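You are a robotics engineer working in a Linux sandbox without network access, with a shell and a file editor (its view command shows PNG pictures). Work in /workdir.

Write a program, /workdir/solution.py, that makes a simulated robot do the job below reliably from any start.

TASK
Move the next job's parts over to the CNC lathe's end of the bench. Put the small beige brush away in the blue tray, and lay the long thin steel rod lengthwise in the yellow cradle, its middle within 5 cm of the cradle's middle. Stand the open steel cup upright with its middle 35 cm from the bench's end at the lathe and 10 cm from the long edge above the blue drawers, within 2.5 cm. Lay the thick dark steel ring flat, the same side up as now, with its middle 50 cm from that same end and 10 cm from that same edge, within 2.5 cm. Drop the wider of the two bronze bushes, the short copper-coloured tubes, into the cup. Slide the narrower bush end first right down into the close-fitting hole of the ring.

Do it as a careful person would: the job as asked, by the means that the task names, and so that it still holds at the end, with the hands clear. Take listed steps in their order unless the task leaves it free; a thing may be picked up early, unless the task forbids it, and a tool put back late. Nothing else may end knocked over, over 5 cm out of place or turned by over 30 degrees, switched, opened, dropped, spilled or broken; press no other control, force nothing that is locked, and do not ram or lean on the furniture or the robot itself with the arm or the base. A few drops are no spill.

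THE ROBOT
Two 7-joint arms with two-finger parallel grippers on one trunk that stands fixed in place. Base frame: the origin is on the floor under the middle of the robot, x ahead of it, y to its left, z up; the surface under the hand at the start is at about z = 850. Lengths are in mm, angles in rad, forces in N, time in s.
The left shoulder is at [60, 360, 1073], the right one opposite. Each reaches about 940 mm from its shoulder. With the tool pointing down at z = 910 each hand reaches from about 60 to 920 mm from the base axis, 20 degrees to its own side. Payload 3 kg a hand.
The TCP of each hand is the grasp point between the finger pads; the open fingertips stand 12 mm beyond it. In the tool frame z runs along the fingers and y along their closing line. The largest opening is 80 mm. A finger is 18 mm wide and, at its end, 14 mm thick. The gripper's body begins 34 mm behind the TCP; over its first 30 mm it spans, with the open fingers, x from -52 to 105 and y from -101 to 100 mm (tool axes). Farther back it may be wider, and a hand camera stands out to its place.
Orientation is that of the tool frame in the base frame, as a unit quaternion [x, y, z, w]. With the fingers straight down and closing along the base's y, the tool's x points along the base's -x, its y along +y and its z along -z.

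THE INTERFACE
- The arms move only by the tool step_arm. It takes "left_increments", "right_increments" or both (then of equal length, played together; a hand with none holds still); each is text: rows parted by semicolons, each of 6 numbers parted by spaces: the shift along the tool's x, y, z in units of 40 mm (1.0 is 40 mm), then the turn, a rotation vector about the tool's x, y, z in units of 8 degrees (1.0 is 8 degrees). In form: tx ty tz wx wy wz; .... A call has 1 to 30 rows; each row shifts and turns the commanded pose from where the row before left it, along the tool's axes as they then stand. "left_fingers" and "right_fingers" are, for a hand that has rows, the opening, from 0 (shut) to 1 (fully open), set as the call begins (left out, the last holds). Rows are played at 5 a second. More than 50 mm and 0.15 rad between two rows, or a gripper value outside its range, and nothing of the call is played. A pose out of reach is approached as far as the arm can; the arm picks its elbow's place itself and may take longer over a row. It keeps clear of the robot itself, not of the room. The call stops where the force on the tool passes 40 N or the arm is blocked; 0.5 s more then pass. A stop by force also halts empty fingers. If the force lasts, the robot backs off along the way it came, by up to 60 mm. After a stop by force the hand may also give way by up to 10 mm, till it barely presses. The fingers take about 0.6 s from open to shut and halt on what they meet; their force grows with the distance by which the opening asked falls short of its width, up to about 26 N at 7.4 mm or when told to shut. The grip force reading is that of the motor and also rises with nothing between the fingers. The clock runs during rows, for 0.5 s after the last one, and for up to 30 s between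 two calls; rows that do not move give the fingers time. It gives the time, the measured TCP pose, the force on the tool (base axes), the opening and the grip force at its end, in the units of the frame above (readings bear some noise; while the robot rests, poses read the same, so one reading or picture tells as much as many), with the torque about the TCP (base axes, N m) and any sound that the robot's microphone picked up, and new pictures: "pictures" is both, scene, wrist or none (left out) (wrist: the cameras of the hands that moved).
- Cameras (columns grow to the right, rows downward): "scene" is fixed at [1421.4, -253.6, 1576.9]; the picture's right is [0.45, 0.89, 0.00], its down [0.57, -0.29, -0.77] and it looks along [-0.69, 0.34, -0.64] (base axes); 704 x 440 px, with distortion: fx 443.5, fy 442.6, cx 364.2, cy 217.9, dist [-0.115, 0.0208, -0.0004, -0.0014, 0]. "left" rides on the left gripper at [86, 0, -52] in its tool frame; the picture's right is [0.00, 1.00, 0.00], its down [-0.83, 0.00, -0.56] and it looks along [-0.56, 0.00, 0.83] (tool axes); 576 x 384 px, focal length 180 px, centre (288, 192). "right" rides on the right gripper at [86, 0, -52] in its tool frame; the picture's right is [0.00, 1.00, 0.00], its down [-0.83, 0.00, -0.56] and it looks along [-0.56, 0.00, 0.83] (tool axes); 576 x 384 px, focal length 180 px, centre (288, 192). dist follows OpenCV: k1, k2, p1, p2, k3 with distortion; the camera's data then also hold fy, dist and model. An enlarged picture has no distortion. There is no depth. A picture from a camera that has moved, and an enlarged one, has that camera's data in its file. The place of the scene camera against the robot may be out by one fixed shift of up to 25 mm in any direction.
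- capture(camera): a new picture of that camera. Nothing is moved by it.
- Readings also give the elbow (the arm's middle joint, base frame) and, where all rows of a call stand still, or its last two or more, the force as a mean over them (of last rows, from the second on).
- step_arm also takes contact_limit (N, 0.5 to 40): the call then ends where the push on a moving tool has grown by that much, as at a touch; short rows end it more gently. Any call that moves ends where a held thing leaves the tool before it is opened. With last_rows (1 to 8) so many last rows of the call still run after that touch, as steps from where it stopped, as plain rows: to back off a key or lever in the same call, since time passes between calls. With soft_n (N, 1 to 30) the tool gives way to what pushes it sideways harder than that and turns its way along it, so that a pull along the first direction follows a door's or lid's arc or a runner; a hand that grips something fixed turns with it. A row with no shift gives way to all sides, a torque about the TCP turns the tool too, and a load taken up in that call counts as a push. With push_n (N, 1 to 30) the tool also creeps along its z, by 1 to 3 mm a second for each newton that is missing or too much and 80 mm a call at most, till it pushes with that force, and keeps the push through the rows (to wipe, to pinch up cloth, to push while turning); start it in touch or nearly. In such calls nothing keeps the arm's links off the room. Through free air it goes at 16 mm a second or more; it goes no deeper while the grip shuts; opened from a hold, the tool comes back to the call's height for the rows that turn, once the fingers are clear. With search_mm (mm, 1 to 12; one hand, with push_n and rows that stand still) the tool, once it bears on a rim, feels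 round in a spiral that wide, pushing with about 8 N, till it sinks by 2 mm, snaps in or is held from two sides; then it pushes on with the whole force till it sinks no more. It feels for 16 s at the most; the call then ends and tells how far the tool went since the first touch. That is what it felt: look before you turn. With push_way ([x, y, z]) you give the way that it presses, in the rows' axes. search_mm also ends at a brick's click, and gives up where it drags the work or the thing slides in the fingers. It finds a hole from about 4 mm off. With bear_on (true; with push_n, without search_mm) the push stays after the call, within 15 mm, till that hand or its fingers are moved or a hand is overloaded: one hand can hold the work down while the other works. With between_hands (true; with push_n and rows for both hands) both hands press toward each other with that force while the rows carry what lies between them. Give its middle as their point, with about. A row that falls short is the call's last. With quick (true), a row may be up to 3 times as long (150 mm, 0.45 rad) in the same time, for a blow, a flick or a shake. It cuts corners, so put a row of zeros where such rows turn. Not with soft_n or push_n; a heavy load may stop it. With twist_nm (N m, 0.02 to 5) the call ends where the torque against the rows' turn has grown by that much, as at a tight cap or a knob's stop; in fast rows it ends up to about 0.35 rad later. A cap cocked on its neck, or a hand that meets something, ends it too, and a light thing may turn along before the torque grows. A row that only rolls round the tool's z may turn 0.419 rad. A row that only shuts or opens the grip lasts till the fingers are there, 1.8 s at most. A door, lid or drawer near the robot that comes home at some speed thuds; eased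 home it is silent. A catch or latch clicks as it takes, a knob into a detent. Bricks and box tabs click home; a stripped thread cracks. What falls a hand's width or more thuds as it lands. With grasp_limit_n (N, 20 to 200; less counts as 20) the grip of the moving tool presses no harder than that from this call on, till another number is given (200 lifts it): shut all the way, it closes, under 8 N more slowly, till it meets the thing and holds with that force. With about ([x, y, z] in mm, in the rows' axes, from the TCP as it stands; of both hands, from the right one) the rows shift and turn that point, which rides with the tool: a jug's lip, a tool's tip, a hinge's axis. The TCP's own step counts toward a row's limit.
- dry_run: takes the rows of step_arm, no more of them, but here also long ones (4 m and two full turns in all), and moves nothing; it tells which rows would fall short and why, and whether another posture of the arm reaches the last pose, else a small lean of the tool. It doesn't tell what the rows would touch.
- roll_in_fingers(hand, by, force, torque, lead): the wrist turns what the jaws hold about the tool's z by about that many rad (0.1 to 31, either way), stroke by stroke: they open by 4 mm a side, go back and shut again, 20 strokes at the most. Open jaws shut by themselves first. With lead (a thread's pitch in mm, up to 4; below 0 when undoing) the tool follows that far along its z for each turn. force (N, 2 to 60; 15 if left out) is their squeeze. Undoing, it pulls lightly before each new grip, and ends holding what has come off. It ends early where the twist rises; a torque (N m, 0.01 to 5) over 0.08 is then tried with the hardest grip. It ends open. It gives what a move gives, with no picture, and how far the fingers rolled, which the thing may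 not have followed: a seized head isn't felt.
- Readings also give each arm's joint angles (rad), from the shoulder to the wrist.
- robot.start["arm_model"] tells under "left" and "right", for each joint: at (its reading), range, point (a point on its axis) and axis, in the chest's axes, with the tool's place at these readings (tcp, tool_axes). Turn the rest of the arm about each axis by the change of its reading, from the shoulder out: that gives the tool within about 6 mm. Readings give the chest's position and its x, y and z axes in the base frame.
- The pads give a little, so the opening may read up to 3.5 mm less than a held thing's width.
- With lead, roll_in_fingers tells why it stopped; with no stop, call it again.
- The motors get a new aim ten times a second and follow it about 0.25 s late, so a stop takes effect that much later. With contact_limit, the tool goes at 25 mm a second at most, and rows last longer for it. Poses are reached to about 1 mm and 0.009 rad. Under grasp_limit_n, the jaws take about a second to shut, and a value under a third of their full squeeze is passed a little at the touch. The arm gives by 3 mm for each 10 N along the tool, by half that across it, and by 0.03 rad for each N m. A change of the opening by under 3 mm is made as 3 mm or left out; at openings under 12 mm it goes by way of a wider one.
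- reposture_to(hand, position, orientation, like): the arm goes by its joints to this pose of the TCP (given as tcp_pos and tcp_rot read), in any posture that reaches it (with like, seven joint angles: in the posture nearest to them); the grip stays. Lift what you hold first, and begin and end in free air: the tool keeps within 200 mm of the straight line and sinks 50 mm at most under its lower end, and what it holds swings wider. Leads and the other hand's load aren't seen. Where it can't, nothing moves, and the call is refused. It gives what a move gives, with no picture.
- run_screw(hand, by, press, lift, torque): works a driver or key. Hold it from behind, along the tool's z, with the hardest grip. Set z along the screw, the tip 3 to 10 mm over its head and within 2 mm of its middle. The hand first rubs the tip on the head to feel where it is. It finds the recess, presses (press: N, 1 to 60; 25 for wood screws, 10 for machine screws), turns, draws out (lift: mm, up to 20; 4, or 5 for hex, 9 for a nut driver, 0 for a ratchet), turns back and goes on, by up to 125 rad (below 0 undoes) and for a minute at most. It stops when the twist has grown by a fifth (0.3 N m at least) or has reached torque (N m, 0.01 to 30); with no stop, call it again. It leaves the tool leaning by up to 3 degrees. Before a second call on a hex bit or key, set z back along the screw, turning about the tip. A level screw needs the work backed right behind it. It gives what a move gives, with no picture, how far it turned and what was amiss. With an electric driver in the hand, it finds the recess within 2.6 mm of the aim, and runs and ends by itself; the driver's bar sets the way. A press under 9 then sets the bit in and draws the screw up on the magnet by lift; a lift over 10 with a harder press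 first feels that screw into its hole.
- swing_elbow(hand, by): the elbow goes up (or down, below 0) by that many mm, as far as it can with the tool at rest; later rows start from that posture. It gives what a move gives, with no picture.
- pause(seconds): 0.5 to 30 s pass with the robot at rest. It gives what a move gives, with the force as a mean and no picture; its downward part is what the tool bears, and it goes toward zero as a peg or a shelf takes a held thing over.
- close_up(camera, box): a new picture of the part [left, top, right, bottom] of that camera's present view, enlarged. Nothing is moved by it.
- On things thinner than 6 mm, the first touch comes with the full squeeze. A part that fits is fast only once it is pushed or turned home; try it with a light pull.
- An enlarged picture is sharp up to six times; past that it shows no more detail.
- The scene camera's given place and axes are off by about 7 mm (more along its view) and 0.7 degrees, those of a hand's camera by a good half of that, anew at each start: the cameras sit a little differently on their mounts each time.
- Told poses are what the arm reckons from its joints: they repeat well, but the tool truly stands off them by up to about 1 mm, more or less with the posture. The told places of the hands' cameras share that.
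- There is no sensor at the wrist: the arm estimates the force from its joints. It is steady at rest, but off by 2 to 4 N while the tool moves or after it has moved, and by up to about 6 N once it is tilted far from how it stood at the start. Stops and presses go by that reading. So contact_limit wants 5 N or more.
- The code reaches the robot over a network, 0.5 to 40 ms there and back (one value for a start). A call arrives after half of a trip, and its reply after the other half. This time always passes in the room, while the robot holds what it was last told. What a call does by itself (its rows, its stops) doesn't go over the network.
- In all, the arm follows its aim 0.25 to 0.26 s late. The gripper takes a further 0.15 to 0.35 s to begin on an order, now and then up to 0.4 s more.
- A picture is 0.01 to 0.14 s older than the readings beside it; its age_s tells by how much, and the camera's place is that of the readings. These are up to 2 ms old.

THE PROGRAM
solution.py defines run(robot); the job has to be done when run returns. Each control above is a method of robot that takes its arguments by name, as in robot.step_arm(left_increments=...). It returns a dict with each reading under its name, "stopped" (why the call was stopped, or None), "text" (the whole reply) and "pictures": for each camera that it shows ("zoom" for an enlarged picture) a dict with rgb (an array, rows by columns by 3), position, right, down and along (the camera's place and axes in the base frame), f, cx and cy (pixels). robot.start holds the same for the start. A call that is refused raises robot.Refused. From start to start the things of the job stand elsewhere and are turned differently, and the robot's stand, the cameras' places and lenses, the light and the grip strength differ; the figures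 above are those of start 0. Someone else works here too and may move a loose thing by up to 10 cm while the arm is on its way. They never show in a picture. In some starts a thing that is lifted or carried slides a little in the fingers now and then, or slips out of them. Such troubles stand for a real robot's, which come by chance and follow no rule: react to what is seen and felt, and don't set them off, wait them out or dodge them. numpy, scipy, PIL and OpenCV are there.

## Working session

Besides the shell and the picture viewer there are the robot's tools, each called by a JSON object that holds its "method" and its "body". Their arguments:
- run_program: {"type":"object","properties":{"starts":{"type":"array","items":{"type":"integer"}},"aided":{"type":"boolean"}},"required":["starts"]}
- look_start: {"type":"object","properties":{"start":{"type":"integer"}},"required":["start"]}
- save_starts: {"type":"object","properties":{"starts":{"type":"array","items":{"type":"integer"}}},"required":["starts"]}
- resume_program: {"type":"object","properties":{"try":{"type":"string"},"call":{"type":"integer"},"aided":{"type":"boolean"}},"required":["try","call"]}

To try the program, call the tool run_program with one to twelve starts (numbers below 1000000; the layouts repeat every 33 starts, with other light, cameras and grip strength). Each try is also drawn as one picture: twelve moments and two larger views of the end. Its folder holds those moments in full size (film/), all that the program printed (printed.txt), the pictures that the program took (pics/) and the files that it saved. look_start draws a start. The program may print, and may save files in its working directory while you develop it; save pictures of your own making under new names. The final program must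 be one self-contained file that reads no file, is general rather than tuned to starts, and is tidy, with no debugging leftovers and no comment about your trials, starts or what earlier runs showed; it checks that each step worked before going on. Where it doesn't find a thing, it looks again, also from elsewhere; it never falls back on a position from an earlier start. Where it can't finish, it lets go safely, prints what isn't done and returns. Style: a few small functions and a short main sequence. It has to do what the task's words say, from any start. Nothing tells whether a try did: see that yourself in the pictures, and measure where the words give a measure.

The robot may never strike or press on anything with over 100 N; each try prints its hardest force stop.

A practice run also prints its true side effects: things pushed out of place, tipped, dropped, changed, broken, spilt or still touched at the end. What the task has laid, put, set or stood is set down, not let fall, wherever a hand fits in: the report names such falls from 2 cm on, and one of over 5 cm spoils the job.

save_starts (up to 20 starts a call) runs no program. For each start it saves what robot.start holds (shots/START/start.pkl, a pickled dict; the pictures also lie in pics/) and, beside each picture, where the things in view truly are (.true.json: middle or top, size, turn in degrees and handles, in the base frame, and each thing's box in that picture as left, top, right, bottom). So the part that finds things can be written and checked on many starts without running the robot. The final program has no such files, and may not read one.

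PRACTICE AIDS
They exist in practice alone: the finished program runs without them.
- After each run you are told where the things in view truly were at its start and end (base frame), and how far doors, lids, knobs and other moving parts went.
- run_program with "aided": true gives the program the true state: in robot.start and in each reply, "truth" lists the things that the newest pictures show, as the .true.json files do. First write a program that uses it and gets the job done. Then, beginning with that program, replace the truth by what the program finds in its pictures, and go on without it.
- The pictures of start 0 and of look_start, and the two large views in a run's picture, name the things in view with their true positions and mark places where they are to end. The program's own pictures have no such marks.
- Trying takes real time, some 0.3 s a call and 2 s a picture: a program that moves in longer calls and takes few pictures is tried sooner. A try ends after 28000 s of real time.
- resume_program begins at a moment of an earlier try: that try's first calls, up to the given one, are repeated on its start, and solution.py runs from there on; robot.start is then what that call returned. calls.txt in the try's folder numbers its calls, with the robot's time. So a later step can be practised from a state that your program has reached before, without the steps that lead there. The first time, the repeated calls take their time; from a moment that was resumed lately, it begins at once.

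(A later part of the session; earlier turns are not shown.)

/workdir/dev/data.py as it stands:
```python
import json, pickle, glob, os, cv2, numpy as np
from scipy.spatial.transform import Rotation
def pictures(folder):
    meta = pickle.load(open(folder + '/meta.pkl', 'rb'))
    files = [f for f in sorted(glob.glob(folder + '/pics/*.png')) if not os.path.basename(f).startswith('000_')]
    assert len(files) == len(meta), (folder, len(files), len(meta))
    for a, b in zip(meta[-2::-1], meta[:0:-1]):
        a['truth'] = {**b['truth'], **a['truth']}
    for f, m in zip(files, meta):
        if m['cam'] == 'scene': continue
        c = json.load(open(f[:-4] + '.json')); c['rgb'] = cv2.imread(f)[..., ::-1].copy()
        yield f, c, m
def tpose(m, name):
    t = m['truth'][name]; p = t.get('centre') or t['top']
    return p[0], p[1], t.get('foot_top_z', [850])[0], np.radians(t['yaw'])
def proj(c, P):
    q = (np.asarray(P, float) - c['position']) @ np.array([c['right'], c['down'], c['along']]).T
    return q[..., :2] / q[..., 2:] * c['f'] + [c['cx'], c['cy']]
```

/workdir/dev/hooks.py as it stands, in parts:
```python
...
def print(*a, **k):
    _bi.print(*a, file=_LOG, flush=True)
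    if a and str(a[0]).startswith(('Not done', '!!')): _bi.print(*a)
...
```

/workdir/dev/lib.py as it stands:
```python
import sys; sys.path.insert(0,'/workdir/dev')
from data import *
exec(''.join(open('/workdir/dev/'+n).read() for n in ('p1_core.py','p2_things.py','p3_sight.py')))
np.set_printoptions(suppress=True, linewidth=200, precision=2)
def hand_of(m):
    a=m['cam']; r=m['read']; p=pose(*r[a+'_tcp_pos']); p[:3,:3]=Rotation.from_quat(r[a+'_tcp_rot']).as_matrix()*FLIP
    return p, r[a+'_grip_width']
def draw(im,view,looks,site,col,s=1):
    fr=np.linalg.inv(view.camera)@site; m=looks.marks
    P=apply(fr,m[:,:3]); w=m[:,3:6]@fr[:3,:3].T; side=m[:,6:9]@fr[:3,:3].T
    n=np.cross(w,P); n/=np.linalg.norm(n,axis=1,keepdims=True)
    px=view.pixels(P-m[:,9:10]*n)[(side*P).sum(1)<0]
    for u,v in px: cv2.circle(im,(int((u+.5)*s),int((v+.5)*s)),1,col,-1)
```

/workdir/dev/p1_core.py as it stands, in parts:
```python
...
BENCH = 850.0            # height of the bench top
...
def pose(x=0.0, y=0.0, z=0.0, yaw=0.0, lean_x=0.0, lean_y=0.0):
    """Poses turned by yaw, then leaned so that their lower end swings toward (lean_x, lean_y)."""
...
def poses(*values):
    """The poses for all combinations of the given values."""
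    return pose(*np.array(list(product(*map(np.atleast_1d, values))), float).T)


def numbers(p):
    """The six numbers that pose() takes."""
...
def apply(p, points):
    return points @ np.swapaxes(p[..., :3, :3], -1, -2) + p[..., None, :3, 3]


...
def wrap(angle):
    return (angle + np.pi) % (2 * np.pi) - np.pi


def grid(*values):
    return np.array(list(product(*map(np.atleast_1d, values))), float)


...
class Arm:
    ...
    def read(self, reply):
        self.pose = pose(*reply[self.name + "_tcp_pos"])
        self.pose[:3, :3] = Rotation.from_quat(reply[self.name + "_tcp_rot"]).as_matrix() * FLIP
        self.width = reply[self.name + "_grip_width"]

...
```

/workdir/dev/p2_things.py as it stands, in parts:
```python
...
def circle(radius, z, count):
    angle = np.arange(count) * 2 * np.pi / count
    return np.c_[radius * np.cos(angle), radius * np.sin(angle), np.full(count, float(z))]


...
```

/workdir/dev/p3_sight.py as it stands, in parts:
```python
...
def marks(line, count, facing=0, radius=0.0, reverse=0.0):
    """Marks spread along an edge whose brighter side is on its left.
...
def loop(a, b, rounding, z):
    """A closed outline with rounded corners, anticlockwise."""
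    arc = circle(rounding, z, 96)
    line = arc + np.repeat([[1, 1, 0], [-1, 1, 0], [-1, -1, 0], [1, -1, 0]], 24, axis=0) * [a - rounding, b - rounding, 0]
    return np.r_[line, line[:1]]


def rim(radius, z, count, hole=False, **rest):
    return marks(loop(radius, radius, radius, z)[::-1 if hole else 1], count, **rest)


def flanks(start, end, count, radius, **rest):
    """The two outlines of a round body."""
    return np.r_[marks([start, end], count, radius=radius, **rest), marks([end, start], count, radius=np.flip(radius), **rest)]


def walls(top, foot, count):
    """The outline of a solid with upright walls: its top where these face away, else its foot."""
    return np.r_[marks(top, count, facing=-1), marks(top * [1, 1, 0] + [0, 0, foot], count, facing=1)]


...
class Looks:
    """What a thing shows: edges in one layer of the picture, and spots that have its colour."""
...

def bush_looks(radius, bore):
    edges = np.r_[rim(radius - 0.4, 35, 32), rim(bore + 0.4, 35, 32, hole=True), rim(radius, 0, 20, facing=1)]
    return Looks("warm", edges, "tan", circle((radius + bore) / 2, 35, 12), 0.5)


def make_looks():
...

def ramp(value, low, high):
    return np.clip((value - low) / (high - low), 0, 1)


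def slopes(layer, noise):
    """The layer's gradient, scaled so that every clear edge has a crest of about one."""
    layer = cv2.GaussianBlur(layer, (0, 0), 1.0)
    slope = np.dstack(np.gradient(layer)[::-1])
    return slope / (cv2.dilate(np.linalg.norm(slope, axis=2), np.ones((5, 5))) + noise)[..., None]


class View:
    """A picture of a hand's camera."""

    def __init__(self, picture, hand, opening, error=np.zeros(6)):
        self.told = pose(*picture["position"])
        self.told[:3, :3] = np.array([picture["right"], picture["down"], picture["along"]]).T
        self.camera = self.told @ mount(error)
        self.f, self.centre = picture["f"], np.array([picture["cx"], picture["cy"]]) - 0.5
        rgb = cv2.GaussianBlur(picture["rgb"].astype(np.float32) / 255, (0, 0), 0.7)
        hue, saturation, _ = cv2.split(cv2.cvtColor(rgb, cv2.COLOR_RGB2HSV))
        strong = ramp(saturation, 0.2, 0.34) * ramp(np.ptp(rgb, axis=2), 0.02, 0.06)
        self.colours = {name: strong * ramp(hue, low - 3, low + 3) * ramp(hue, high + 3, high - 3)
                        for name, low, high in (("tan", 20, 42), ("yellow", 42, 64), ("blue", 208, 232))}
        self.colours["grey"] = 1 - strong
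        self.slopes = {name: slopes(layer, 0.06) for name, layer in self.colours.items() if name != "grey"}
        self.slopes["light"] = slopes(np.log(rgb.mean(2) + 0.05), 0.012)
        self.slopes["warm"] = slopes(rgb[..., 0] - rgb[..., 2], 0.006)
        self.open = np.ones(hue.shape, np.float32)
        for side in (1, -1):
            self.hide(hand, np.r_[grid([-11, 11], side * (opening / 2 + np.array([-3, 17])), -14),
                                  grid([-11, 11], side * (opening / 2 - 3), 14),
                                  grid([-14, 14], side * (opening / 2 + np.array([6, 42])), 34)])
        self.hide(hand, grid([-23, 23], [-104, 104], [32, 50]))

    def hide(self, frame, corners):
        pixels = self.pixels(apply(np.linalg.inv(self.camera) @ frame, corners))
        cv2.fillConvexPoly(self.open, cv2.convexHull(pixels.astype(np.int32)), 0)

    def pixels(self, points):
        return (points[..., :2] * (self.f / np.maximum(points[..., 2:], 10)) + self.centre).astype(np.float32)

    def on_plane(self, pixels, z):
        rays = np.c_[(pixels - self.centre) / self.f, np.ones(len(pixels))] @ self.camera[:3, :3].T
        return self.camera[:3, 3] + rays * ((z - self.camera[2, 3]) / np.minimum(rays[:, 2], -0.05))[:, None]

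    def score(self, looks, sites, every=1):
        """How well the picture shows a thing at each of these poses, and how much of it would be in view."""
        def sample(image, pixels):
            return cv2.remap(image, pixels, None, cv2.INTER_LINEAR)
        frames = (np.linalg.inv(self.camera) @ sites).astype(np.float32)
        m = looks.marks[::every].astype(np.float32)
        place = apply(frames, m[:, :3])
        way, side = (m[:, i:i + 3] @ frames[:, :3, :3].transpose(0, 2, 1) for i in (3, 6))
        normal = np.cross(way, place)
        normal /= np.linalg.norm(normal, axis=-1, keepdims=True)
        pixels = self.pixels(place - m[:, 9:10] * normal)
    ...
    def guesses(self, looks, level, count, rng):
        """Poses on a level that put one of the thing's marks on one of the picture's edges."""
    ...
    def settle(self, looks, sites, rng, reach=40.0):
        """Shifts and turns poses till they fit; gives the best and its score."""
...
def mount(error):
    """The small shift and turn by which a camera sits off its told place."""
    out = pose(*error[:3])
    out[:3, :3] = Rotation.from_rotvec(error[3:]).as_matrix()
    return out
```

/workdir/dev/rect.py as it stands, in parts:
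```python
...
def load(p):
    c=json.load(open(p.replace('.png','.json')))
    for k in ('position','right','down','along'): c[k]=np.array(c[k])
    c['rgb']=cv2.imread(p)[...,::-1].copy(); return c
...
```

View /workdir/dev/m1.png

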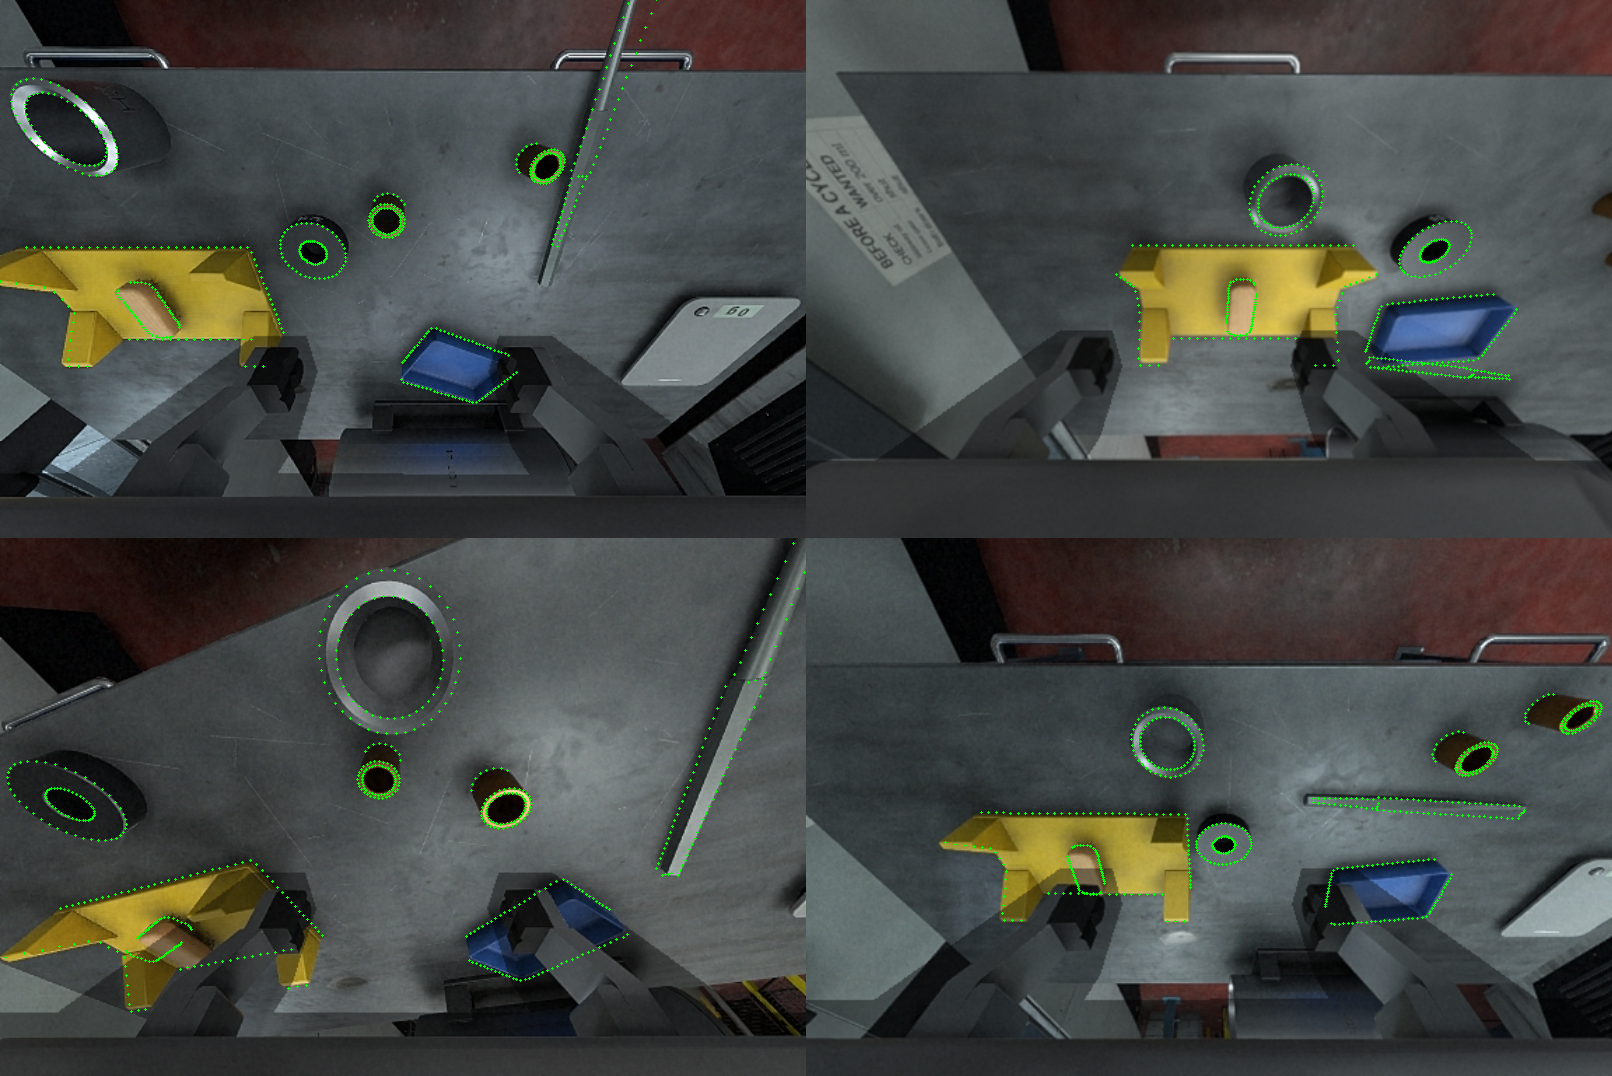

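```bash
cd /workdir; cat > dev/oracle.py <<'E'
import sys; sys.path.insert(0,'dev')
from lib import *
looks=make_looks(); rng=np.random.default_rng(0)
TOP={'ring':24.5,'wide bush':35,'narrow bush':35}
try: out=pickle.load(open('dev/oracle.pkl','rb'))
except: out={}
for d in sys.argv[1:]:
    pics=list(pictures(d))
    for arm in ('left','right'):
        e=np.zeros(6)
        for it in range(2):
            obs=[]
            for f,c,m in pics:
                if m['cam']!=arm or c['f']>200: continue
                v=View(c,*hand_of(m),e)
                for n,z in TOP.items():
                    T=pose(*tpose(m,n))
                    if v.score(looks[n],T[None])[1][0]<0.9 or T[2,3]>851: continue
                    g=T@poses(np.arange(-14,15,2),np.arange(-14,15,2))
                    p,sc=v.settle(looks[n],g,rng,6)
                    if sc>0.5:
                        q=apply(np.linalg.inv(v.camera)@p,np.array([[0,0,z]]))[0]
                        obs.append((v.told,q/np.linalg.norm(q),T[:3,3]+[0,0,z]))
            if len(obs)<3: break
            A,R,P=map(np.array,zip(*obs))
            def res(x):
                q=apply(np.linalg.inv(A@mount(x)),P[:,None])[:,0]
                return np.r_[np.cross(q,R).ravel()/0.5,x[:3]/3,x[3:]/0.005]
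            s=least_squares(res,e,loss='soft_l1',x_scale=[1,1,1,.005,.005,.005]); e=s.x
        out[d,arm]=e
        if len(obs)>=3: print(d,arm,len(obs),e[:3],np.degrees(e[3:]),'rms',np.sqrt((res(e)[:-6]**2).sum()/len(obs)).round(2)*.5)
pickle.dump(out,open('dev/oracle.pkl','wb'))
E
python3 dev/oracle.py runs/008_start*
```

```text
runs/008_start35 left 18 [ 0.96  2.03 -0.96] [ 0.33  0.2  -0.04] rms 0.38
runs/008_start35 right 9 [ 0.68 -0.8   3.33] [ 0.21  0.06 -0.2 ] rms 0.66
runs/008_start37 left 17 [ 0.38  1.99 -2.53] [0.16 0.12 0.44] rms 0.735
runs/008_start37 right 12 [ 2.8   0.65 -0.28] [ 0.13 -0.24 -0.01] rms 0.695
runs/008_start38 left 13 [-1.79 -1.27  1.74] [-0.18  0.32 -0.08] rms 0.545
runs/008_start38 right 5 [ 1.44  0.99 -6.4 ] [0.15 0.45 0.02] rms 0.64
runs/008_start39 left 16 [ 1.19  2.1  -1.67] [ 0.34 -0.11 -0.37] rms 0.535
runs/008_start39 right 7 [-2.54  3.25  4.7 ] [ 0.18  0.27 -0.18] rms 0.95
runs/008_start40 left 25 [-1.6   1.69 -3.24] [0.05 0.02 0.27] rms 0.56
runs/008_start40 right 11 [-2.8   1.27  8.16] [-0.12 -0.04  0.22] rms 0.8
runs/008_start41 left 17 [ 0.67 -2.47  8.86] [-0.21  0.51 -0.15] rms 0.855
runs/008_start41 right 4 [ 0.26 -2.98  0.32] [-0.21  0.1   0.12] rms 1.025
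runs/008_start42 left 17 [-1.8  -1.38  5.96] [-0.03 -0.06  0.02] rms 0.695
runs/008_start42 right 7 [-2.62 -1.86  6.01] [-0.02 -0.18 -0.23] rms 0.555
runs/008_start44 left 17 [-0.27 -2.02 -3.86] [-0.27 -0.18  0.11] rms 0.52
runs/008_start44 right 8 [ 3.    0.35 -4.63] [-0.49  0.63 -0.02] rms 0.865
runs/008_start47 left 13 [ 3.17  0.91 -2.25] [-0.01  0.08  0.31] rms 0.295
runs/008_start47 right 12 [ 3.38 -1.5   4.78] [ 0.04 -0.09  0.04] rms 0.52
runs/008_start48 left 18 [-0.59 -1.77 -3.66] [ 0.01 -0.21  0.34] rms 0.53
runs/008_start48 right 10 [ 1.94 -1.28  1.21] [-0.18  0.07  0.12] rms 1.36
runs/008_start49 left 20 [-1.68 -1.64 -1.32] [-0.08 -0.16  0.13] rms 0.625
runs/008_start49 right 5 [4.4  4.24 8.27] [0.07 0.32 0.1 ] rms 0.7
runs/008_start51 left 15 [ 1.19  3.81 -9.39] [0.15 0.18 0.24] rms 0.84
runs/008_start51 right 8 [0.26 0.26 3.16] [0.05 0.18 0.11] rms 0.905
```

```bash
cd /workdir; cat > /tmp/t2.py <<'E'
import sys; sys.path.insert(0,'dev')
from lib import *
O=pickle.load(open('dev/oracle.pkl','rb')); looks=make_looks()
V=[]
for d in sorted(glob.glob('runs/008_start*')):
    for k,(f,c,m) in enumerate(pictures(d)):
        if c['f']<200 and m['cam']=='left' and k>=8: V.append((View(c,*hand_of(m),O[d,m['cam']]),m))
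print(len(V))
def sweep(name,layer,rs,zs,**kw):
    L=looks[name]; S=np.zeros((len(rs),len(zs))); n=0
    for v,m in V:
        T=pose(*tpose(m,name))
        if v.score(L,T[None])[1][0]<.95 or np.linalg.norm(T[:3,3]-v.camera[:3,3])>260: continue
        n+=1
        for i,r in enumerate(rs):
            S[i]+=v.score(Looks(layer,rim(r,0,40,**kw),'grey',np.zeros((1,3)),0) if 0 else Looks(layer,rim(r,0,40,**kw),L.colour,L.spots-[0,0,np.mean(zs)],0),T@pose(z=zs))[0]
    i,j=np.unravel_index(S.argmax(),S.shape); print(name,layer,kw,n,'r',rs[i],'z',zs[j],'score',(S[i,j]/n).round(2),S[:,j]/n)
h=np.arange
sweep('cup','light',h(24,30,.5),h(54,62,.5),hole=True)
sweep('cup','light',h(31,37,.5),h(54,62,.5),reverse=.7)
sweep('cup','light',h(31,37,.5),h(54,62,.5),reverse=0)
sweep('cup','light',h(31,37,.5),h(-3,4,.5),reverse=1,facing=1)
sweep('ring','light',h(14,20,.5),h(21,28,.5),hole=True)
sweep('ring','light',h(37,42,.5),h(21,28,.5),reverse=1)
sweep('ring','light',h(37,42,.5),h(21,28,.5),facing=1)
sweep('ring','light',h(37,43,.5),h(-3,4,.5),reverse=1,facing=1)
for n,R,r in (('wide bush',20,15),('narrow bush',16,12)):
  for layer in ('warm','light'):
    sweep(n,layer,h(R-2,R+2,.25),h(32,38,.5))
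    sweep(n,layer,h(r-2,r+2,.25),h(32,38,.5),hole=True)
  sweep(n,'warm',h(R-2,R+2,.25),h(-3,3,.5),facing=1)
E
python3 /tmp/t2.py
```

```text
84
cup light {'hole': True} 21 r 25.5 z 60.5 score 0.67 [0.33 0.47 0.59 0.67 0.66 0.59 0.48 0.37 0.29 0.23 0.2  0.17]
cup light {'reverse': 0.7} 21 r 35.0 z 60.0 score 0.54 [0.2  0.21 0.23 0.26 0.31 0.37 0.45 0.52 0.54 0.51 0.42 0.32]
cup light {'reverse': 0} 21 r 35.0 z 60.0 score 0.47 [0.14 0.17 0.19 0.23 0.28 0.34 0.4  0.46 0.47 0.43 0.34 0.25]
cup light {'reverse': 1, 'facing': 1} 21 r 35.5 z 3.0 score 0.53 [0.16 0.15 0.14 0.14 0.18 0.26 0.35 0.45 0.51 0.53 0.51 0.45]
ring light {'hole': True} 24 r 16.0 z 24.5 score 0.79 [0.47 0.6  0.71 0.78 0.79 0.73 0.61 0.47 0.34 0.22 0.14 0.08]
ring light {'reverse': 1} 24 r 40.0 z 25.5 score 0.51 [0.21 0.29 0.37 0.43 0.49 0.51 0.51 0.49 0.43 0.35]
ring light {'facing': 1} 24 r 38.5 z 22.0 score 0.64 [0.37 0.5  0.59 0.64 0.6  0.49 0.35 0.21 0.12 0.06]
ring light {'reverse': 1, 'facing': 1} 24 r 39.5 z 1.0 score 0.6 [0.29 0.33 0.41 0.5  0.57 0.6  0.58 0.52 0.44 0.35 0.27 0.22]
wide bush warm {} 32 r 19.75 z 35.0 score 0.78 [0.36 0.46 0.55 0.63 0.69 0.74 0.77 0.78 0.77 0.75 0.71 0.67 0.62 0.56 0.5  0.45]
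wide bush warm {'hole': True} 32 r 14.75 z 34.5 score 0.74 [0.46 0.52 0.57 0.62 0.66 0.7  0.73 0.74 0.73 0.71 0.67 0.61 0.53 0.44 0.34 0.25]
wide bush light {} 32 r 19.5 z 35.0 score 0.47 [0.17 0.25 0.32 0.38 0.44 0.47 0.47 0.46 0.43 0.39 0.35 0.31 0.27 0.23 0.2  0.17]
wide bush light {'hole': True} 32 r 14.5 z 35.0 score 0.77 [0.5  0.56 0.62 0.67 0.72 0.75 0.77 0.77 0.75 0.71 0.65 0.59 0.51 0.43 0.35 0.27]
wide bush warm {'facing': 1} 32 r 19.0 z 1.0 score 0.57 [0.53 0.55 0.56 0.57 0.57 0.57 0.56 0.54 0.52 0.49 0.46 0.42 0.39 0.35 0.31 0.27]
narrow bush warm {} 46 r 15.75 z 34.5 score 0.77 [0.34 0.44 0.53 0.61 0.67 0.72 0.76 0.77 0.76 0.74 0.71 0.66 0.61 0.55 0.5  0.44]
narrow bush warm {'hole': True} 46 r 10.75 z 34.5 score 0.74 [0.66 0.7  0.72 0.74 0.73 0.7  0.66 0.6  0.53 0.44 0.34 0.25 0.16 0.08 0.04 0.02]
narrow bush light {} 46 r 15.5 z 35.0 score 0.5 [0.17 0.25 0.32 0.4  0.45 0.49 0.5  0.49 0.46 0.41 0.36 0.3  0.25 0.21 0.17 0.14]
narrow bush light {'hole': True} 46 r 10.5 z 35.0 score 0.78 [0.73 0.76 0.78 0.77 0.75 0.7  0.65 0.57 0.5  0.42 0.33 0.26 0.19 0.12 0.08 0.05]
narrow bush warm {'facing': 1} 46 r 14.25 z -1.5 score 0.56 [0.56 0.56 0.56 0.55 0.53 0.51 0.49 0.46 0.42 0.39 0.35 0.31 0.28 0.24 0.21 0.18]
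```

```bash
cd /workdir; cat > /tmp/t3.py <<'E'
import sys; sys.path.insert(0,'dev')
from lib import *
ims=[]
for s,k in ((35,7),(35,16),(37,0),(38,7),(40,16),(42,7),(44,9),(48,16),(51,7)):
    f,c,m=list(pictures('runs/008_start%d'%s))[k]
    rgb=cv2.GaussianBlur(c['rgb'].astype(np.float32)/255,(0,0),1.2)
    g=np.log((rgb[...,1]+.02)/(.6*rgb[...,2]+.4*rgb[...,0]+.02)); g-=np.median(g[60:240])
    ims.append(np.clip(128+g*2000,0,255).astype(np.uint8)[:300])
cv2.imwrite('dev/m1.png',cv2.resize(np.vstack([np.hstack(ims[i:i+3]) for i in (0,3,6)]),None,fx=.85,fy=.85))
E
python3 /tmp/t3.py
```

```text
(no output)
```

View /workdir/dev/m1.png

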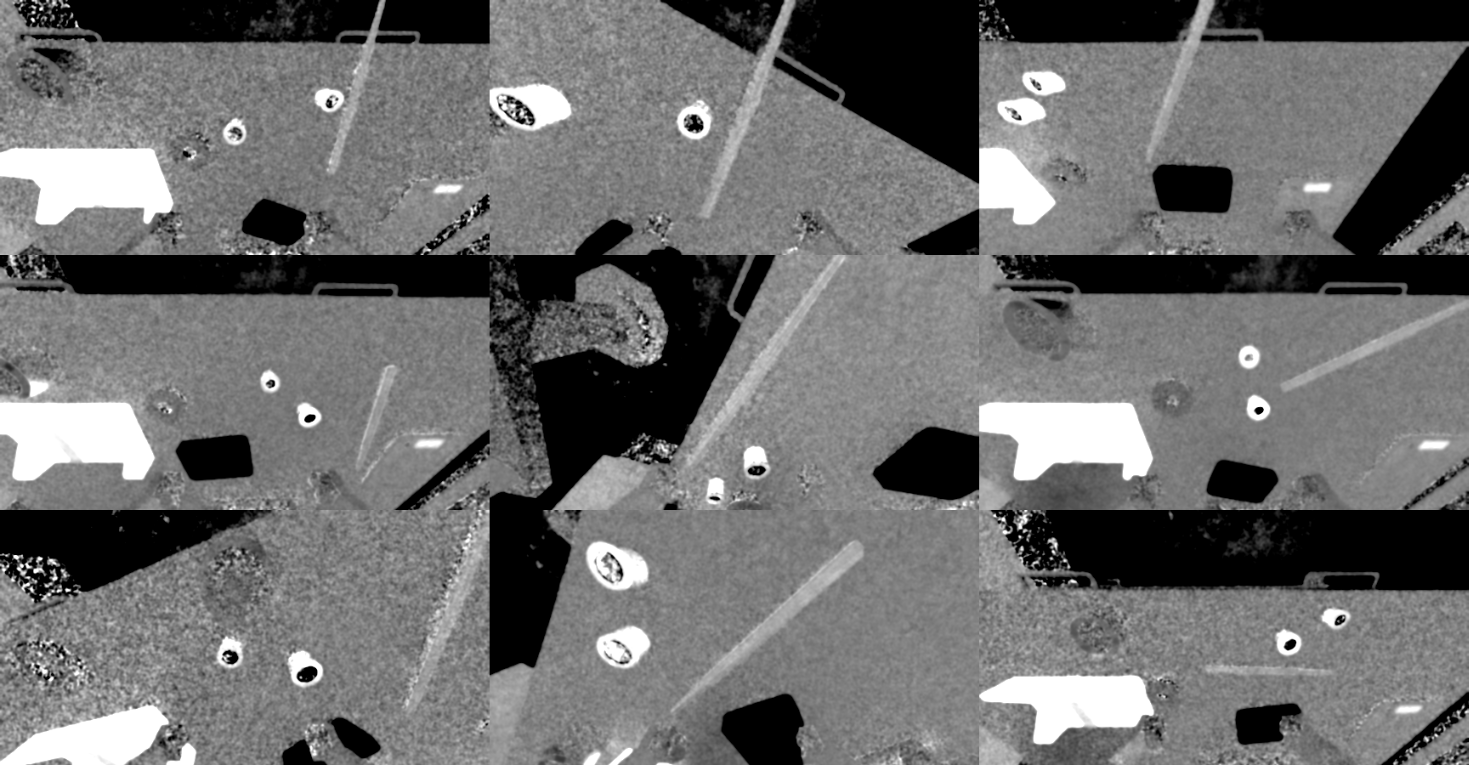

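```bash
cd /workdir; python3 - <<'E'
s=open('dev/p3_sight.py').read()
a=s.index('def bush_looks'); b=s.index('def ramp')
s=s[:a]+'''def bush_looks(radius):
    edges = np.r_[rim(radius - 0.25, 35, 32), rim(radius - 5.25, 35, 32, hole=True), rim(radius - 1, 0, 20, facing=1)]
    return Looks("warm", edges, "tan", circle(radius - 2.5, 35, 12), 0.5)


def make_looks():
    half = np.array([[150, -85, 62], [150, -23, 10], [150, 23, 10], [150, 85, 62], [110, 85, 62], [110, 85, 10],
                     [-110, 85, 10], [-110, 85, 62], [-150, 85, 62]], float)
    rod = np.r_[flanks([-150, 0, 8], [60, 0, 8], 26, 8.5), flanks([60, 0, 8], [150, 0, 8], 12, np.linspace(6.5, 3, 12)),
                marks([[-151, 5, 8], [-151, -5, 8]], 4)]
    cup = np.r_[rim(25.7, 60, 40, hole=True), rim(35, 60, 40, reverse=0.7), rim(35, 1, 20, facing=1, reverse=1)]
    ring = np.r_[rim(16, 24.5, 40, hole=True), rim(39, 24, 36, facing=1, reverse=0.5), rim(40, 24.5, 36, facing=-1, reverse=1),
                 rim(39.7, 1, 24, facing=1, reverse=1)]
    bench = np.r_[marks([[0, 600, 0], [0, 30, 0]], 40), marks([[30, 0, 0], [450, 0, 0]], 40)]
    return {
        "corner": Looks("bench", bench, "bench", grid([30, 100, 170], [30, 100, 170], 0), 0.4),
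        "cradle": Looks("yellow", walls(np.r_[half, half[1:] * [-1, -1, 1]], 0, 90), "yellow", grid([-90, 90], [-60, -30, 30, 60], 10), 0.4),
        "tray": Looks("blue", walls(loop(85, 60, 8, 30), 0, 70), "blue", grid([-70, 0, 70], [-48, 48], 20), 0.4),
        "brush": Looks("tan", walls(loop(45.5, 17.5, 12, 32), 18, 50), "tan", grid([-32, -11, 11, 32], [-8, 8], 30), 0.4),
        "rod": Looks("green", rod, "green", grid(np.linspace(-140, 100, 13), 0, 10), 0.4),
        "cup": Looks("light", cup, "grey", circle(30, 60, 12), 0.4),
        "ring": Looks("light", ring, "grey", circle(28, 25, 12), 0.4),
        "wide bush": bush_looks(20),
        "narrow bush": bush_looks(16),
    }


'''+s[b:]
a=s.index('        rgb = cv2.Gauss'); b=s.index('    def hide')
s=s[:a]+'''        rgb = cv2.GaussianBlur(picture["rgb"].astype(np.float32) / 255, (0, 0), 0.7)
        self.open = np.ones(rgb.shape[:2], np.float32)
        for side in (1, -1):
            self.hide(hand, np.r_[grid([-11, 11], side * (opening / 2 + np.array([-3, 17])), -14),
                                  grid([-11, 11], side * (opening / 2 - 3), 14),
                                  grid([-14, 14], side * (opening / 2 + np.array([6, 42])), 34)])
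        self.hide(hand, grid([-23, 23], [-104, 104], [32, 50]))
        self.colours = self.sort_colours(rgb)
        self.slopes = {name: slopes(layer, 0.06) for name, layer in self.colours.items() if name != "grey"}
        self.slopes["light"] = slopes(np.log(rgb.mean(2) + 0.05), 0.012)
        self.slopes["warm"] = slopes(rgb[..., 0] - rgb[..., 2], 0.006)

    def sort_colours(self, rgb):
        """How much each pixel has of each colour. The rod and the lathe are a shade greener than the bench."""
        hue, saturation, _ = cv2.split(cv2.cvtColor(rgb, cv2.COLOR_RGB2HSV))
        strong = ramp(saturation, 0.2, 0.34) * ramp(np.ptp(rgb, axis=2), 0.02, 0.06)
        colours = {name: strong * ramp(hue, low - 3, low + 3) * ramp(hue, high + 3, high - 3)
                   for name, low, high in (("tan", 20, 42), ("yellow", 42, 64), ("blue", 208, 232))}
        grey = 1 - strong
        green = cv2.GaussianBlur(np.log((rgb[..., 1] + 0.04) / (rgb @ np.float32([0.4, 0, 0.6]) + 0.04)), (0, 0), 1)
        bench = self.pixels(apply(np.linalg.inv(self.camera), BENCH_POINTS))[None]
        bare = sample(grey * self.open, bench) > 0.9
        green -= np.median(sample(green, bench)[bare]) if bare.any() else 0
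        return dict(colours, grey=grey, green=grey * ramp(green, 0.004, 0.028), bench=grey * ramp(np.abs(green), 0.03, 0.01))

'''+s[b:]
s=s.replace('''        def sample(image, pixels):
            return cv2.remap(image, pixels, None, cv2.INTER_LINEAR)
''','')
s=s.replace('class View:','''def sample(image, pixels):
    return cv2.remap(image, pixels, None, cv2.INTER_LINEAR)


BENCH_POINTS = grid(np.arange(590, 950, 12), np.arange(-500, 650, 12), BENCH)


class View:''')
open('dev/p3_sight.py','w').write(s)
E
cat > dev/ev.py <<'E'
import sys; sys.path.insert(0,'dev')
from lib import *
from multiprocessing import Pool
cv2.setNumThreads(1)
O=pickle.load(open('dev/oracle.pkl','rb')); looks=make_looks()
names=sys.argv[2].split(',') if sys.argv[2]!='all' else list(looks)
def truth(m,n):
    if n=='corner':
        p=m['truth']['strip']['top']; return pose(p[0]-123,p[1]-700,850)
    return pose(*tpose(m,n))
def one(d):
    rng=np.random.default_rng(0); out=[]
    for k,(f,c,m) in enumerate(pictures(d)):
        if c['f']>200: continue
        v=View(c,*hand_of(m),O[d,m['cam']] if sys.argv[1]=='cal' else np.zeros(6))
        for n in names:
            l=looks[n]; T=truth(m,n); C=truth(m,'corner')
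            g=v.guesses(l,T[2,3],20000,rng)
            if n=='corner': g=g[(g[:,0,0]>.98)&(np.abs(g[:,0,3]-550)<150)&(np.abs(g[:,1,3]+600)<200)]
            else: g=g[(g[:,0,3]>C[0,3])&(g[:,0,3]<C[0,3]+500)&(np.abs(g[:,1,3]-C[1,3]-700)<680)]
            share=v.score(l,T[None])[1][0]; dist=np.linalg.norm(T[:3,3]-v.camera[:3,3])
            if not len(g): out.append((n,d[-2:],k,0,share,dist,999,999,0)); continue
            g=g[np.argsort(-v.score(l,g,3)[0])[:200]]
            p,sc=v.settle(l,g,rng); e=numbers(np.linalg.inv(T)@p)
            t={'rod':1,'corner':1,'cradle':2,'tray':2,'brush':2}.get(n)
            out.append((n,d[-2:],k,sc,share,dist,e[0],e[1],np.degrees(wrap(e[3]*t)/t) if t else 0))
    return out
R=sum(Pool(2).map(one,sorted(glob.glob('runs/008_start*'))),[])
pickle.dump(R,open('/tmp/ev.pkl','wb'))
for n in names:
    r=[x for x in R if x[0]==n]; a=np.array([x[3:] for x in r])
    ok=(np.abs(a[:,3])<(25 if n=='rod' else 12))&(np.abs(a[:,4])<12)&(np.abs(a[:,5])<10); vis=(a[:,1]>.75)&(a[:,2]<450)
    print('==',n,'visible',vis.sum(),'found',(ok&vis).sum(),'score pct',np.percentile(a[ok&vis,0],[0,3,10,50]),'rms',np.sqrt((a[ok&vis,3:]**2).mean(0)))
    for i in [i for i in np.argsort(-a[:,0]) if not ok[i]][:5]: print('   wrong',r[i][1:3],a[i].round(2))
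    for i in [i for i in np.argsort(a[:,0]) if vis[i] and (not ok[i] or a[i,0]<.45)][:4]: print('   weak ',r[i][1:3],a[i].round(2))
E
export OMP_NUM_THREADS=1 OPENBLAS_NUM_THREADS=1; time python3 dev/ev.py cal all
```

```text
== corner visible 8 found 6 score pct [0.44 0.44 0.44 0.45] rms [1.28 3.65 0.14]
   wrong ('51', 1) [  0.45   0.86 417.85  -1.54 112.18  -0.16]
   wrong ('44', 12) [  0.42   0.22 459.17  -2.34 221.25  -0.32]
   wrong ('38', 1) [  0.41   0.96 461.66   1.04 170.41   0.03]
   wrong ('39', 2) [  0.41   0.68 603.55   4.75  14.25   0.31]
   wrong ('42', 1) [  0.4    0.94 413.16   1.31 105.5    0.18]
   weak  ('42', 1) [  0.4    0.94 413.16   1.31 105.5    0.18]
   weak  ('35', 1) [  0.44   0.92 418.33  -0.69   1.73  -0.05]
   weak  ('44', 1) [  0.45   0.92 423.48  -1.21  -0.07   0.01]
   weak  ('51', 1) [  0.45   0.86 417.85  -1.54 112.18  -0.16]
== cradle visible 50 found 50 score pct [0.46 0.46 0.52 0.61] rms [1.78 1.09 0.29]
   wrong ('41', 11) [  0.34   0.37 347.13 -97.51   0.45   0.11]
   wrong ('40', 16) [  0.29   0.32 632.9  -63.02  65.18 -89.96]
   wrong ('42', 16) [  0.27   0.03 713.58  -5.08  78.84  35.66]
   wrong ('42', 10) [  0.26   0.3  489.07 -27.6   67.36  36.45]
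   wrong ('47', 0) [  0.26   0.34 775.1  -38.04  54.05  32.85]
== tray visible 21 found 21 score pct [0.5  0.56 0.61 0.74] rms [2.25 2.75 0.49]
   wrong ('42', 9) [  0.44   0.51 442.69  25.1   -7.52  88.73]
   wrong ('42', 2) [  0.37   0.42 547.67  22.07 -19.97  89.36]
   wrong ('39', 11) [  0.36   0.4  547.07  16.61 -24.32  87.87]
   wrong ('41', 6) [  0.35   0.37 563.51 -27.63 -30.52  89.42]
   wrong ('49', 0) [  0.33   0.32 569.16  26.59  30.17 -89.68]
== brush visible 68 found 67 score pct [0.38 0.41 0.48 0.65] rms [2.44 2.94 1.32]
   wrong ('47', 0) [   0.59    0.    771.38 -104.02  233.49  -67.92]
   wrong ('51', 5) [   0.55    0.    283.87 -177.58  431.36  -85.83]
   wrong ('47', 16) [   0.52    0.    749.93 -109.38  258.42  -75.36]
   wrong ('49', 16) [  0.47   0.   682.72 -71.41 534.48 -16.24]
   wrong ('38', 12) [  0.45   1.   335.89 -76.25 515.72  66.55]
   weak  ('48', 4) [  0.38   1.   377.66   2.79  -1.66   0.51]
   weak  ('47', 4) [  0.41   1.   374.65   1.96  -1.76   0.64]
   weak  ('48', 3) [  0.41   1.   422.92  -1.38   0.09  -1.51]
   weak  ('40', 12) [  0.43   0.81 346.83  -2.46  -2.81  -1.89]
== rod visible 59 found 50 score pct [0.34 0.35 0.39 0.46] rms [6.8  0.72 0.45]
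   wrong ('41', 16) [   0.61    0.9   190.26 -795.19  132.63  -10.7 ]
   wrong ('37', 7) [  0.53   0.94 348.39 -40.58   0.88 179.48]
   wrong ('37', 0) [  0.49   0.94 314.87 -57.2   -0.18 179.92]
   wrong ('42', 10) [   0.49    0.11  261.74 -789.15  305.67  153.6 ]
   wrong ('38', 7) [   0.46    1.    472.02 -224.94 -686.45   76.03]
   weak  ('44', 9) [  0.31   0.92 340.83  27.84 593.98 -92.52]
   weak  ('38', 9) [   0.31    0.88  397.13 -215.3  -634.81 -100.71]
   weak  ('41', 0) [  0.34   1.   322.29  -3.26  -0.01   0.07]
   weak  ('49', 4) [  0.35   0.86 371.82  40.26   0.18   1.21]
== cup visible 102 found 102 score pct [0.46 0.5  0.57 0.67] rms [1.07 1.19 0.  ]
   wrong ('51', 6) [   0.45    0.07  280.82 -139.   -460.09    0.  ]
   wrong ('42', 14) [   0.44    0.37  380.74 -319.35 -442.24    0.  ]
   wrong ('37', 14) [   0.43    0.    395.22  216.24 -459.57    0.  ]
   wrong ('40', 16) [   0.43    0.35  403.94   45.24 -496.02    0.  ]
   wrong ('48', 6) [  0.42   0.17 262.43 197.43 404.69   0.  ]
== ring visible 122 found 122 score pct [0.59 0.6  0.63 0.7 ] rms [0.73 0.57 0.  ]
   wrong ('48', 9) [   0.52    0.31  339.9  -161.13 -134.69    0.  ]
   wrong ('48', 14) [   0.51    0.33  345.74 -162.34 -131.2     0.  ]
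   wrong ('35', 16) [  0.51   0.08 364.57 -80.41 -36.43   0.  ]
   wrong ('47', 5) [   0.5     0.03  226.21 -106.66 -131.94    0.  ]
   wrong ('38', 11) [   0.49    0.53  342.36 -461.01  198.48    0.  ]
== wide bush visible 108 found 108 score pct [0.37 0.44 0.55 0.73] rms [0.84 0.89 0.  ]
   wrong ('44', 1) [   0.37    0.15  617.84 -104.51   -9.18    0.  ]
   wrong ('44', 3) [   0.36    0.    267.01 -100.5   -14.81    0.  ]
   wrong ('49', 10) [  0.36   0.   224.42 -80.93 -73.99   0.  ]
   wrong ('40', 6) [  0.33   0.   498.89  38.49 -96.66   0.  ]
   wrong ('40', 1) [   0.33    0.05  567.97   30.94 -101.3     0.  ]
   weak  ('38', 7) [  0.37   1.   362.61   0.53   5.12   0.  ]
   weak  ('51', 5) [  0.41   1.   407.69  -0.99   1.62   0.  ]
   weak  ('42', 16) [  0.43   0.94 334.09  -2.31  -1.32   0.  ]
   weak  ('39', 11) [  0.44   1.   373.83   1.39  -2.72   0.  ]
== narrow bush visible 118 found 116 score pct [0.36 0.4  0.53 0.77] rms [0.94 1.06 0.  ]
   wrong ('35', 1) [  0.5    0.   659.11 155.7   73.29   0.  ]
   wrong ('47', 6) [  0.49   0.   415.65 148.05  63.12   0.  ]
   wrong ('47', 1) [  0.46   0.31 465.96 141.2   58.64   0.  ]
   wrong ('47', 12) [  0.45   0.   249.26 147.39  58.4    0.  ]
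   wrong ('39', 12) [   0.44    0.    244.52  -67.77 -166.55    0.  ]
   weak  ('39', 5) [  0.36   1.   423.21  -5.99  -2.     0.  ]
   weak  ('47', 16) [  0.38   1.   422.54   3.12  -1.75   0.  ]
   weak  ('44', 16) [  0.38   1.   404.61   0.78  -2.09   0.  ]
   weak  ('40', 6) [  0.39   0.94 413.16  -0.81   1.32   0.  ]
real	2m41.261s
user	5m7.346s
sys	0m10.184s
```

```bash
cd /workdir; cat > /tmp/t3.py <<'E'
import sys; sys.path.insert(0,'dev')
from lib import *
ims=[]
for s,k in ((35,1),(42,1),(51,1),(44,1),(44,9),(41,0),(37,0),(49,4),(38,9)):
    f,c,m=list(pictures('runs/008_start%d'%s))[k]
    v=View(c,*hand_of(m))
    ims.append((255*np.dstack([v.colours['bench'],v.colours['green'],v.colours['tan']])).astype(np.uint8)[:300])
cv2.imwrite('dev/m1.png',cv2.resize(np.vstack([np.hstack(ims[i:i+3]) for i in (0,3,6)]),None,fx=.85,fy=.85))
E
python3 /tmp/t3.py
```

```text
(no output)
```

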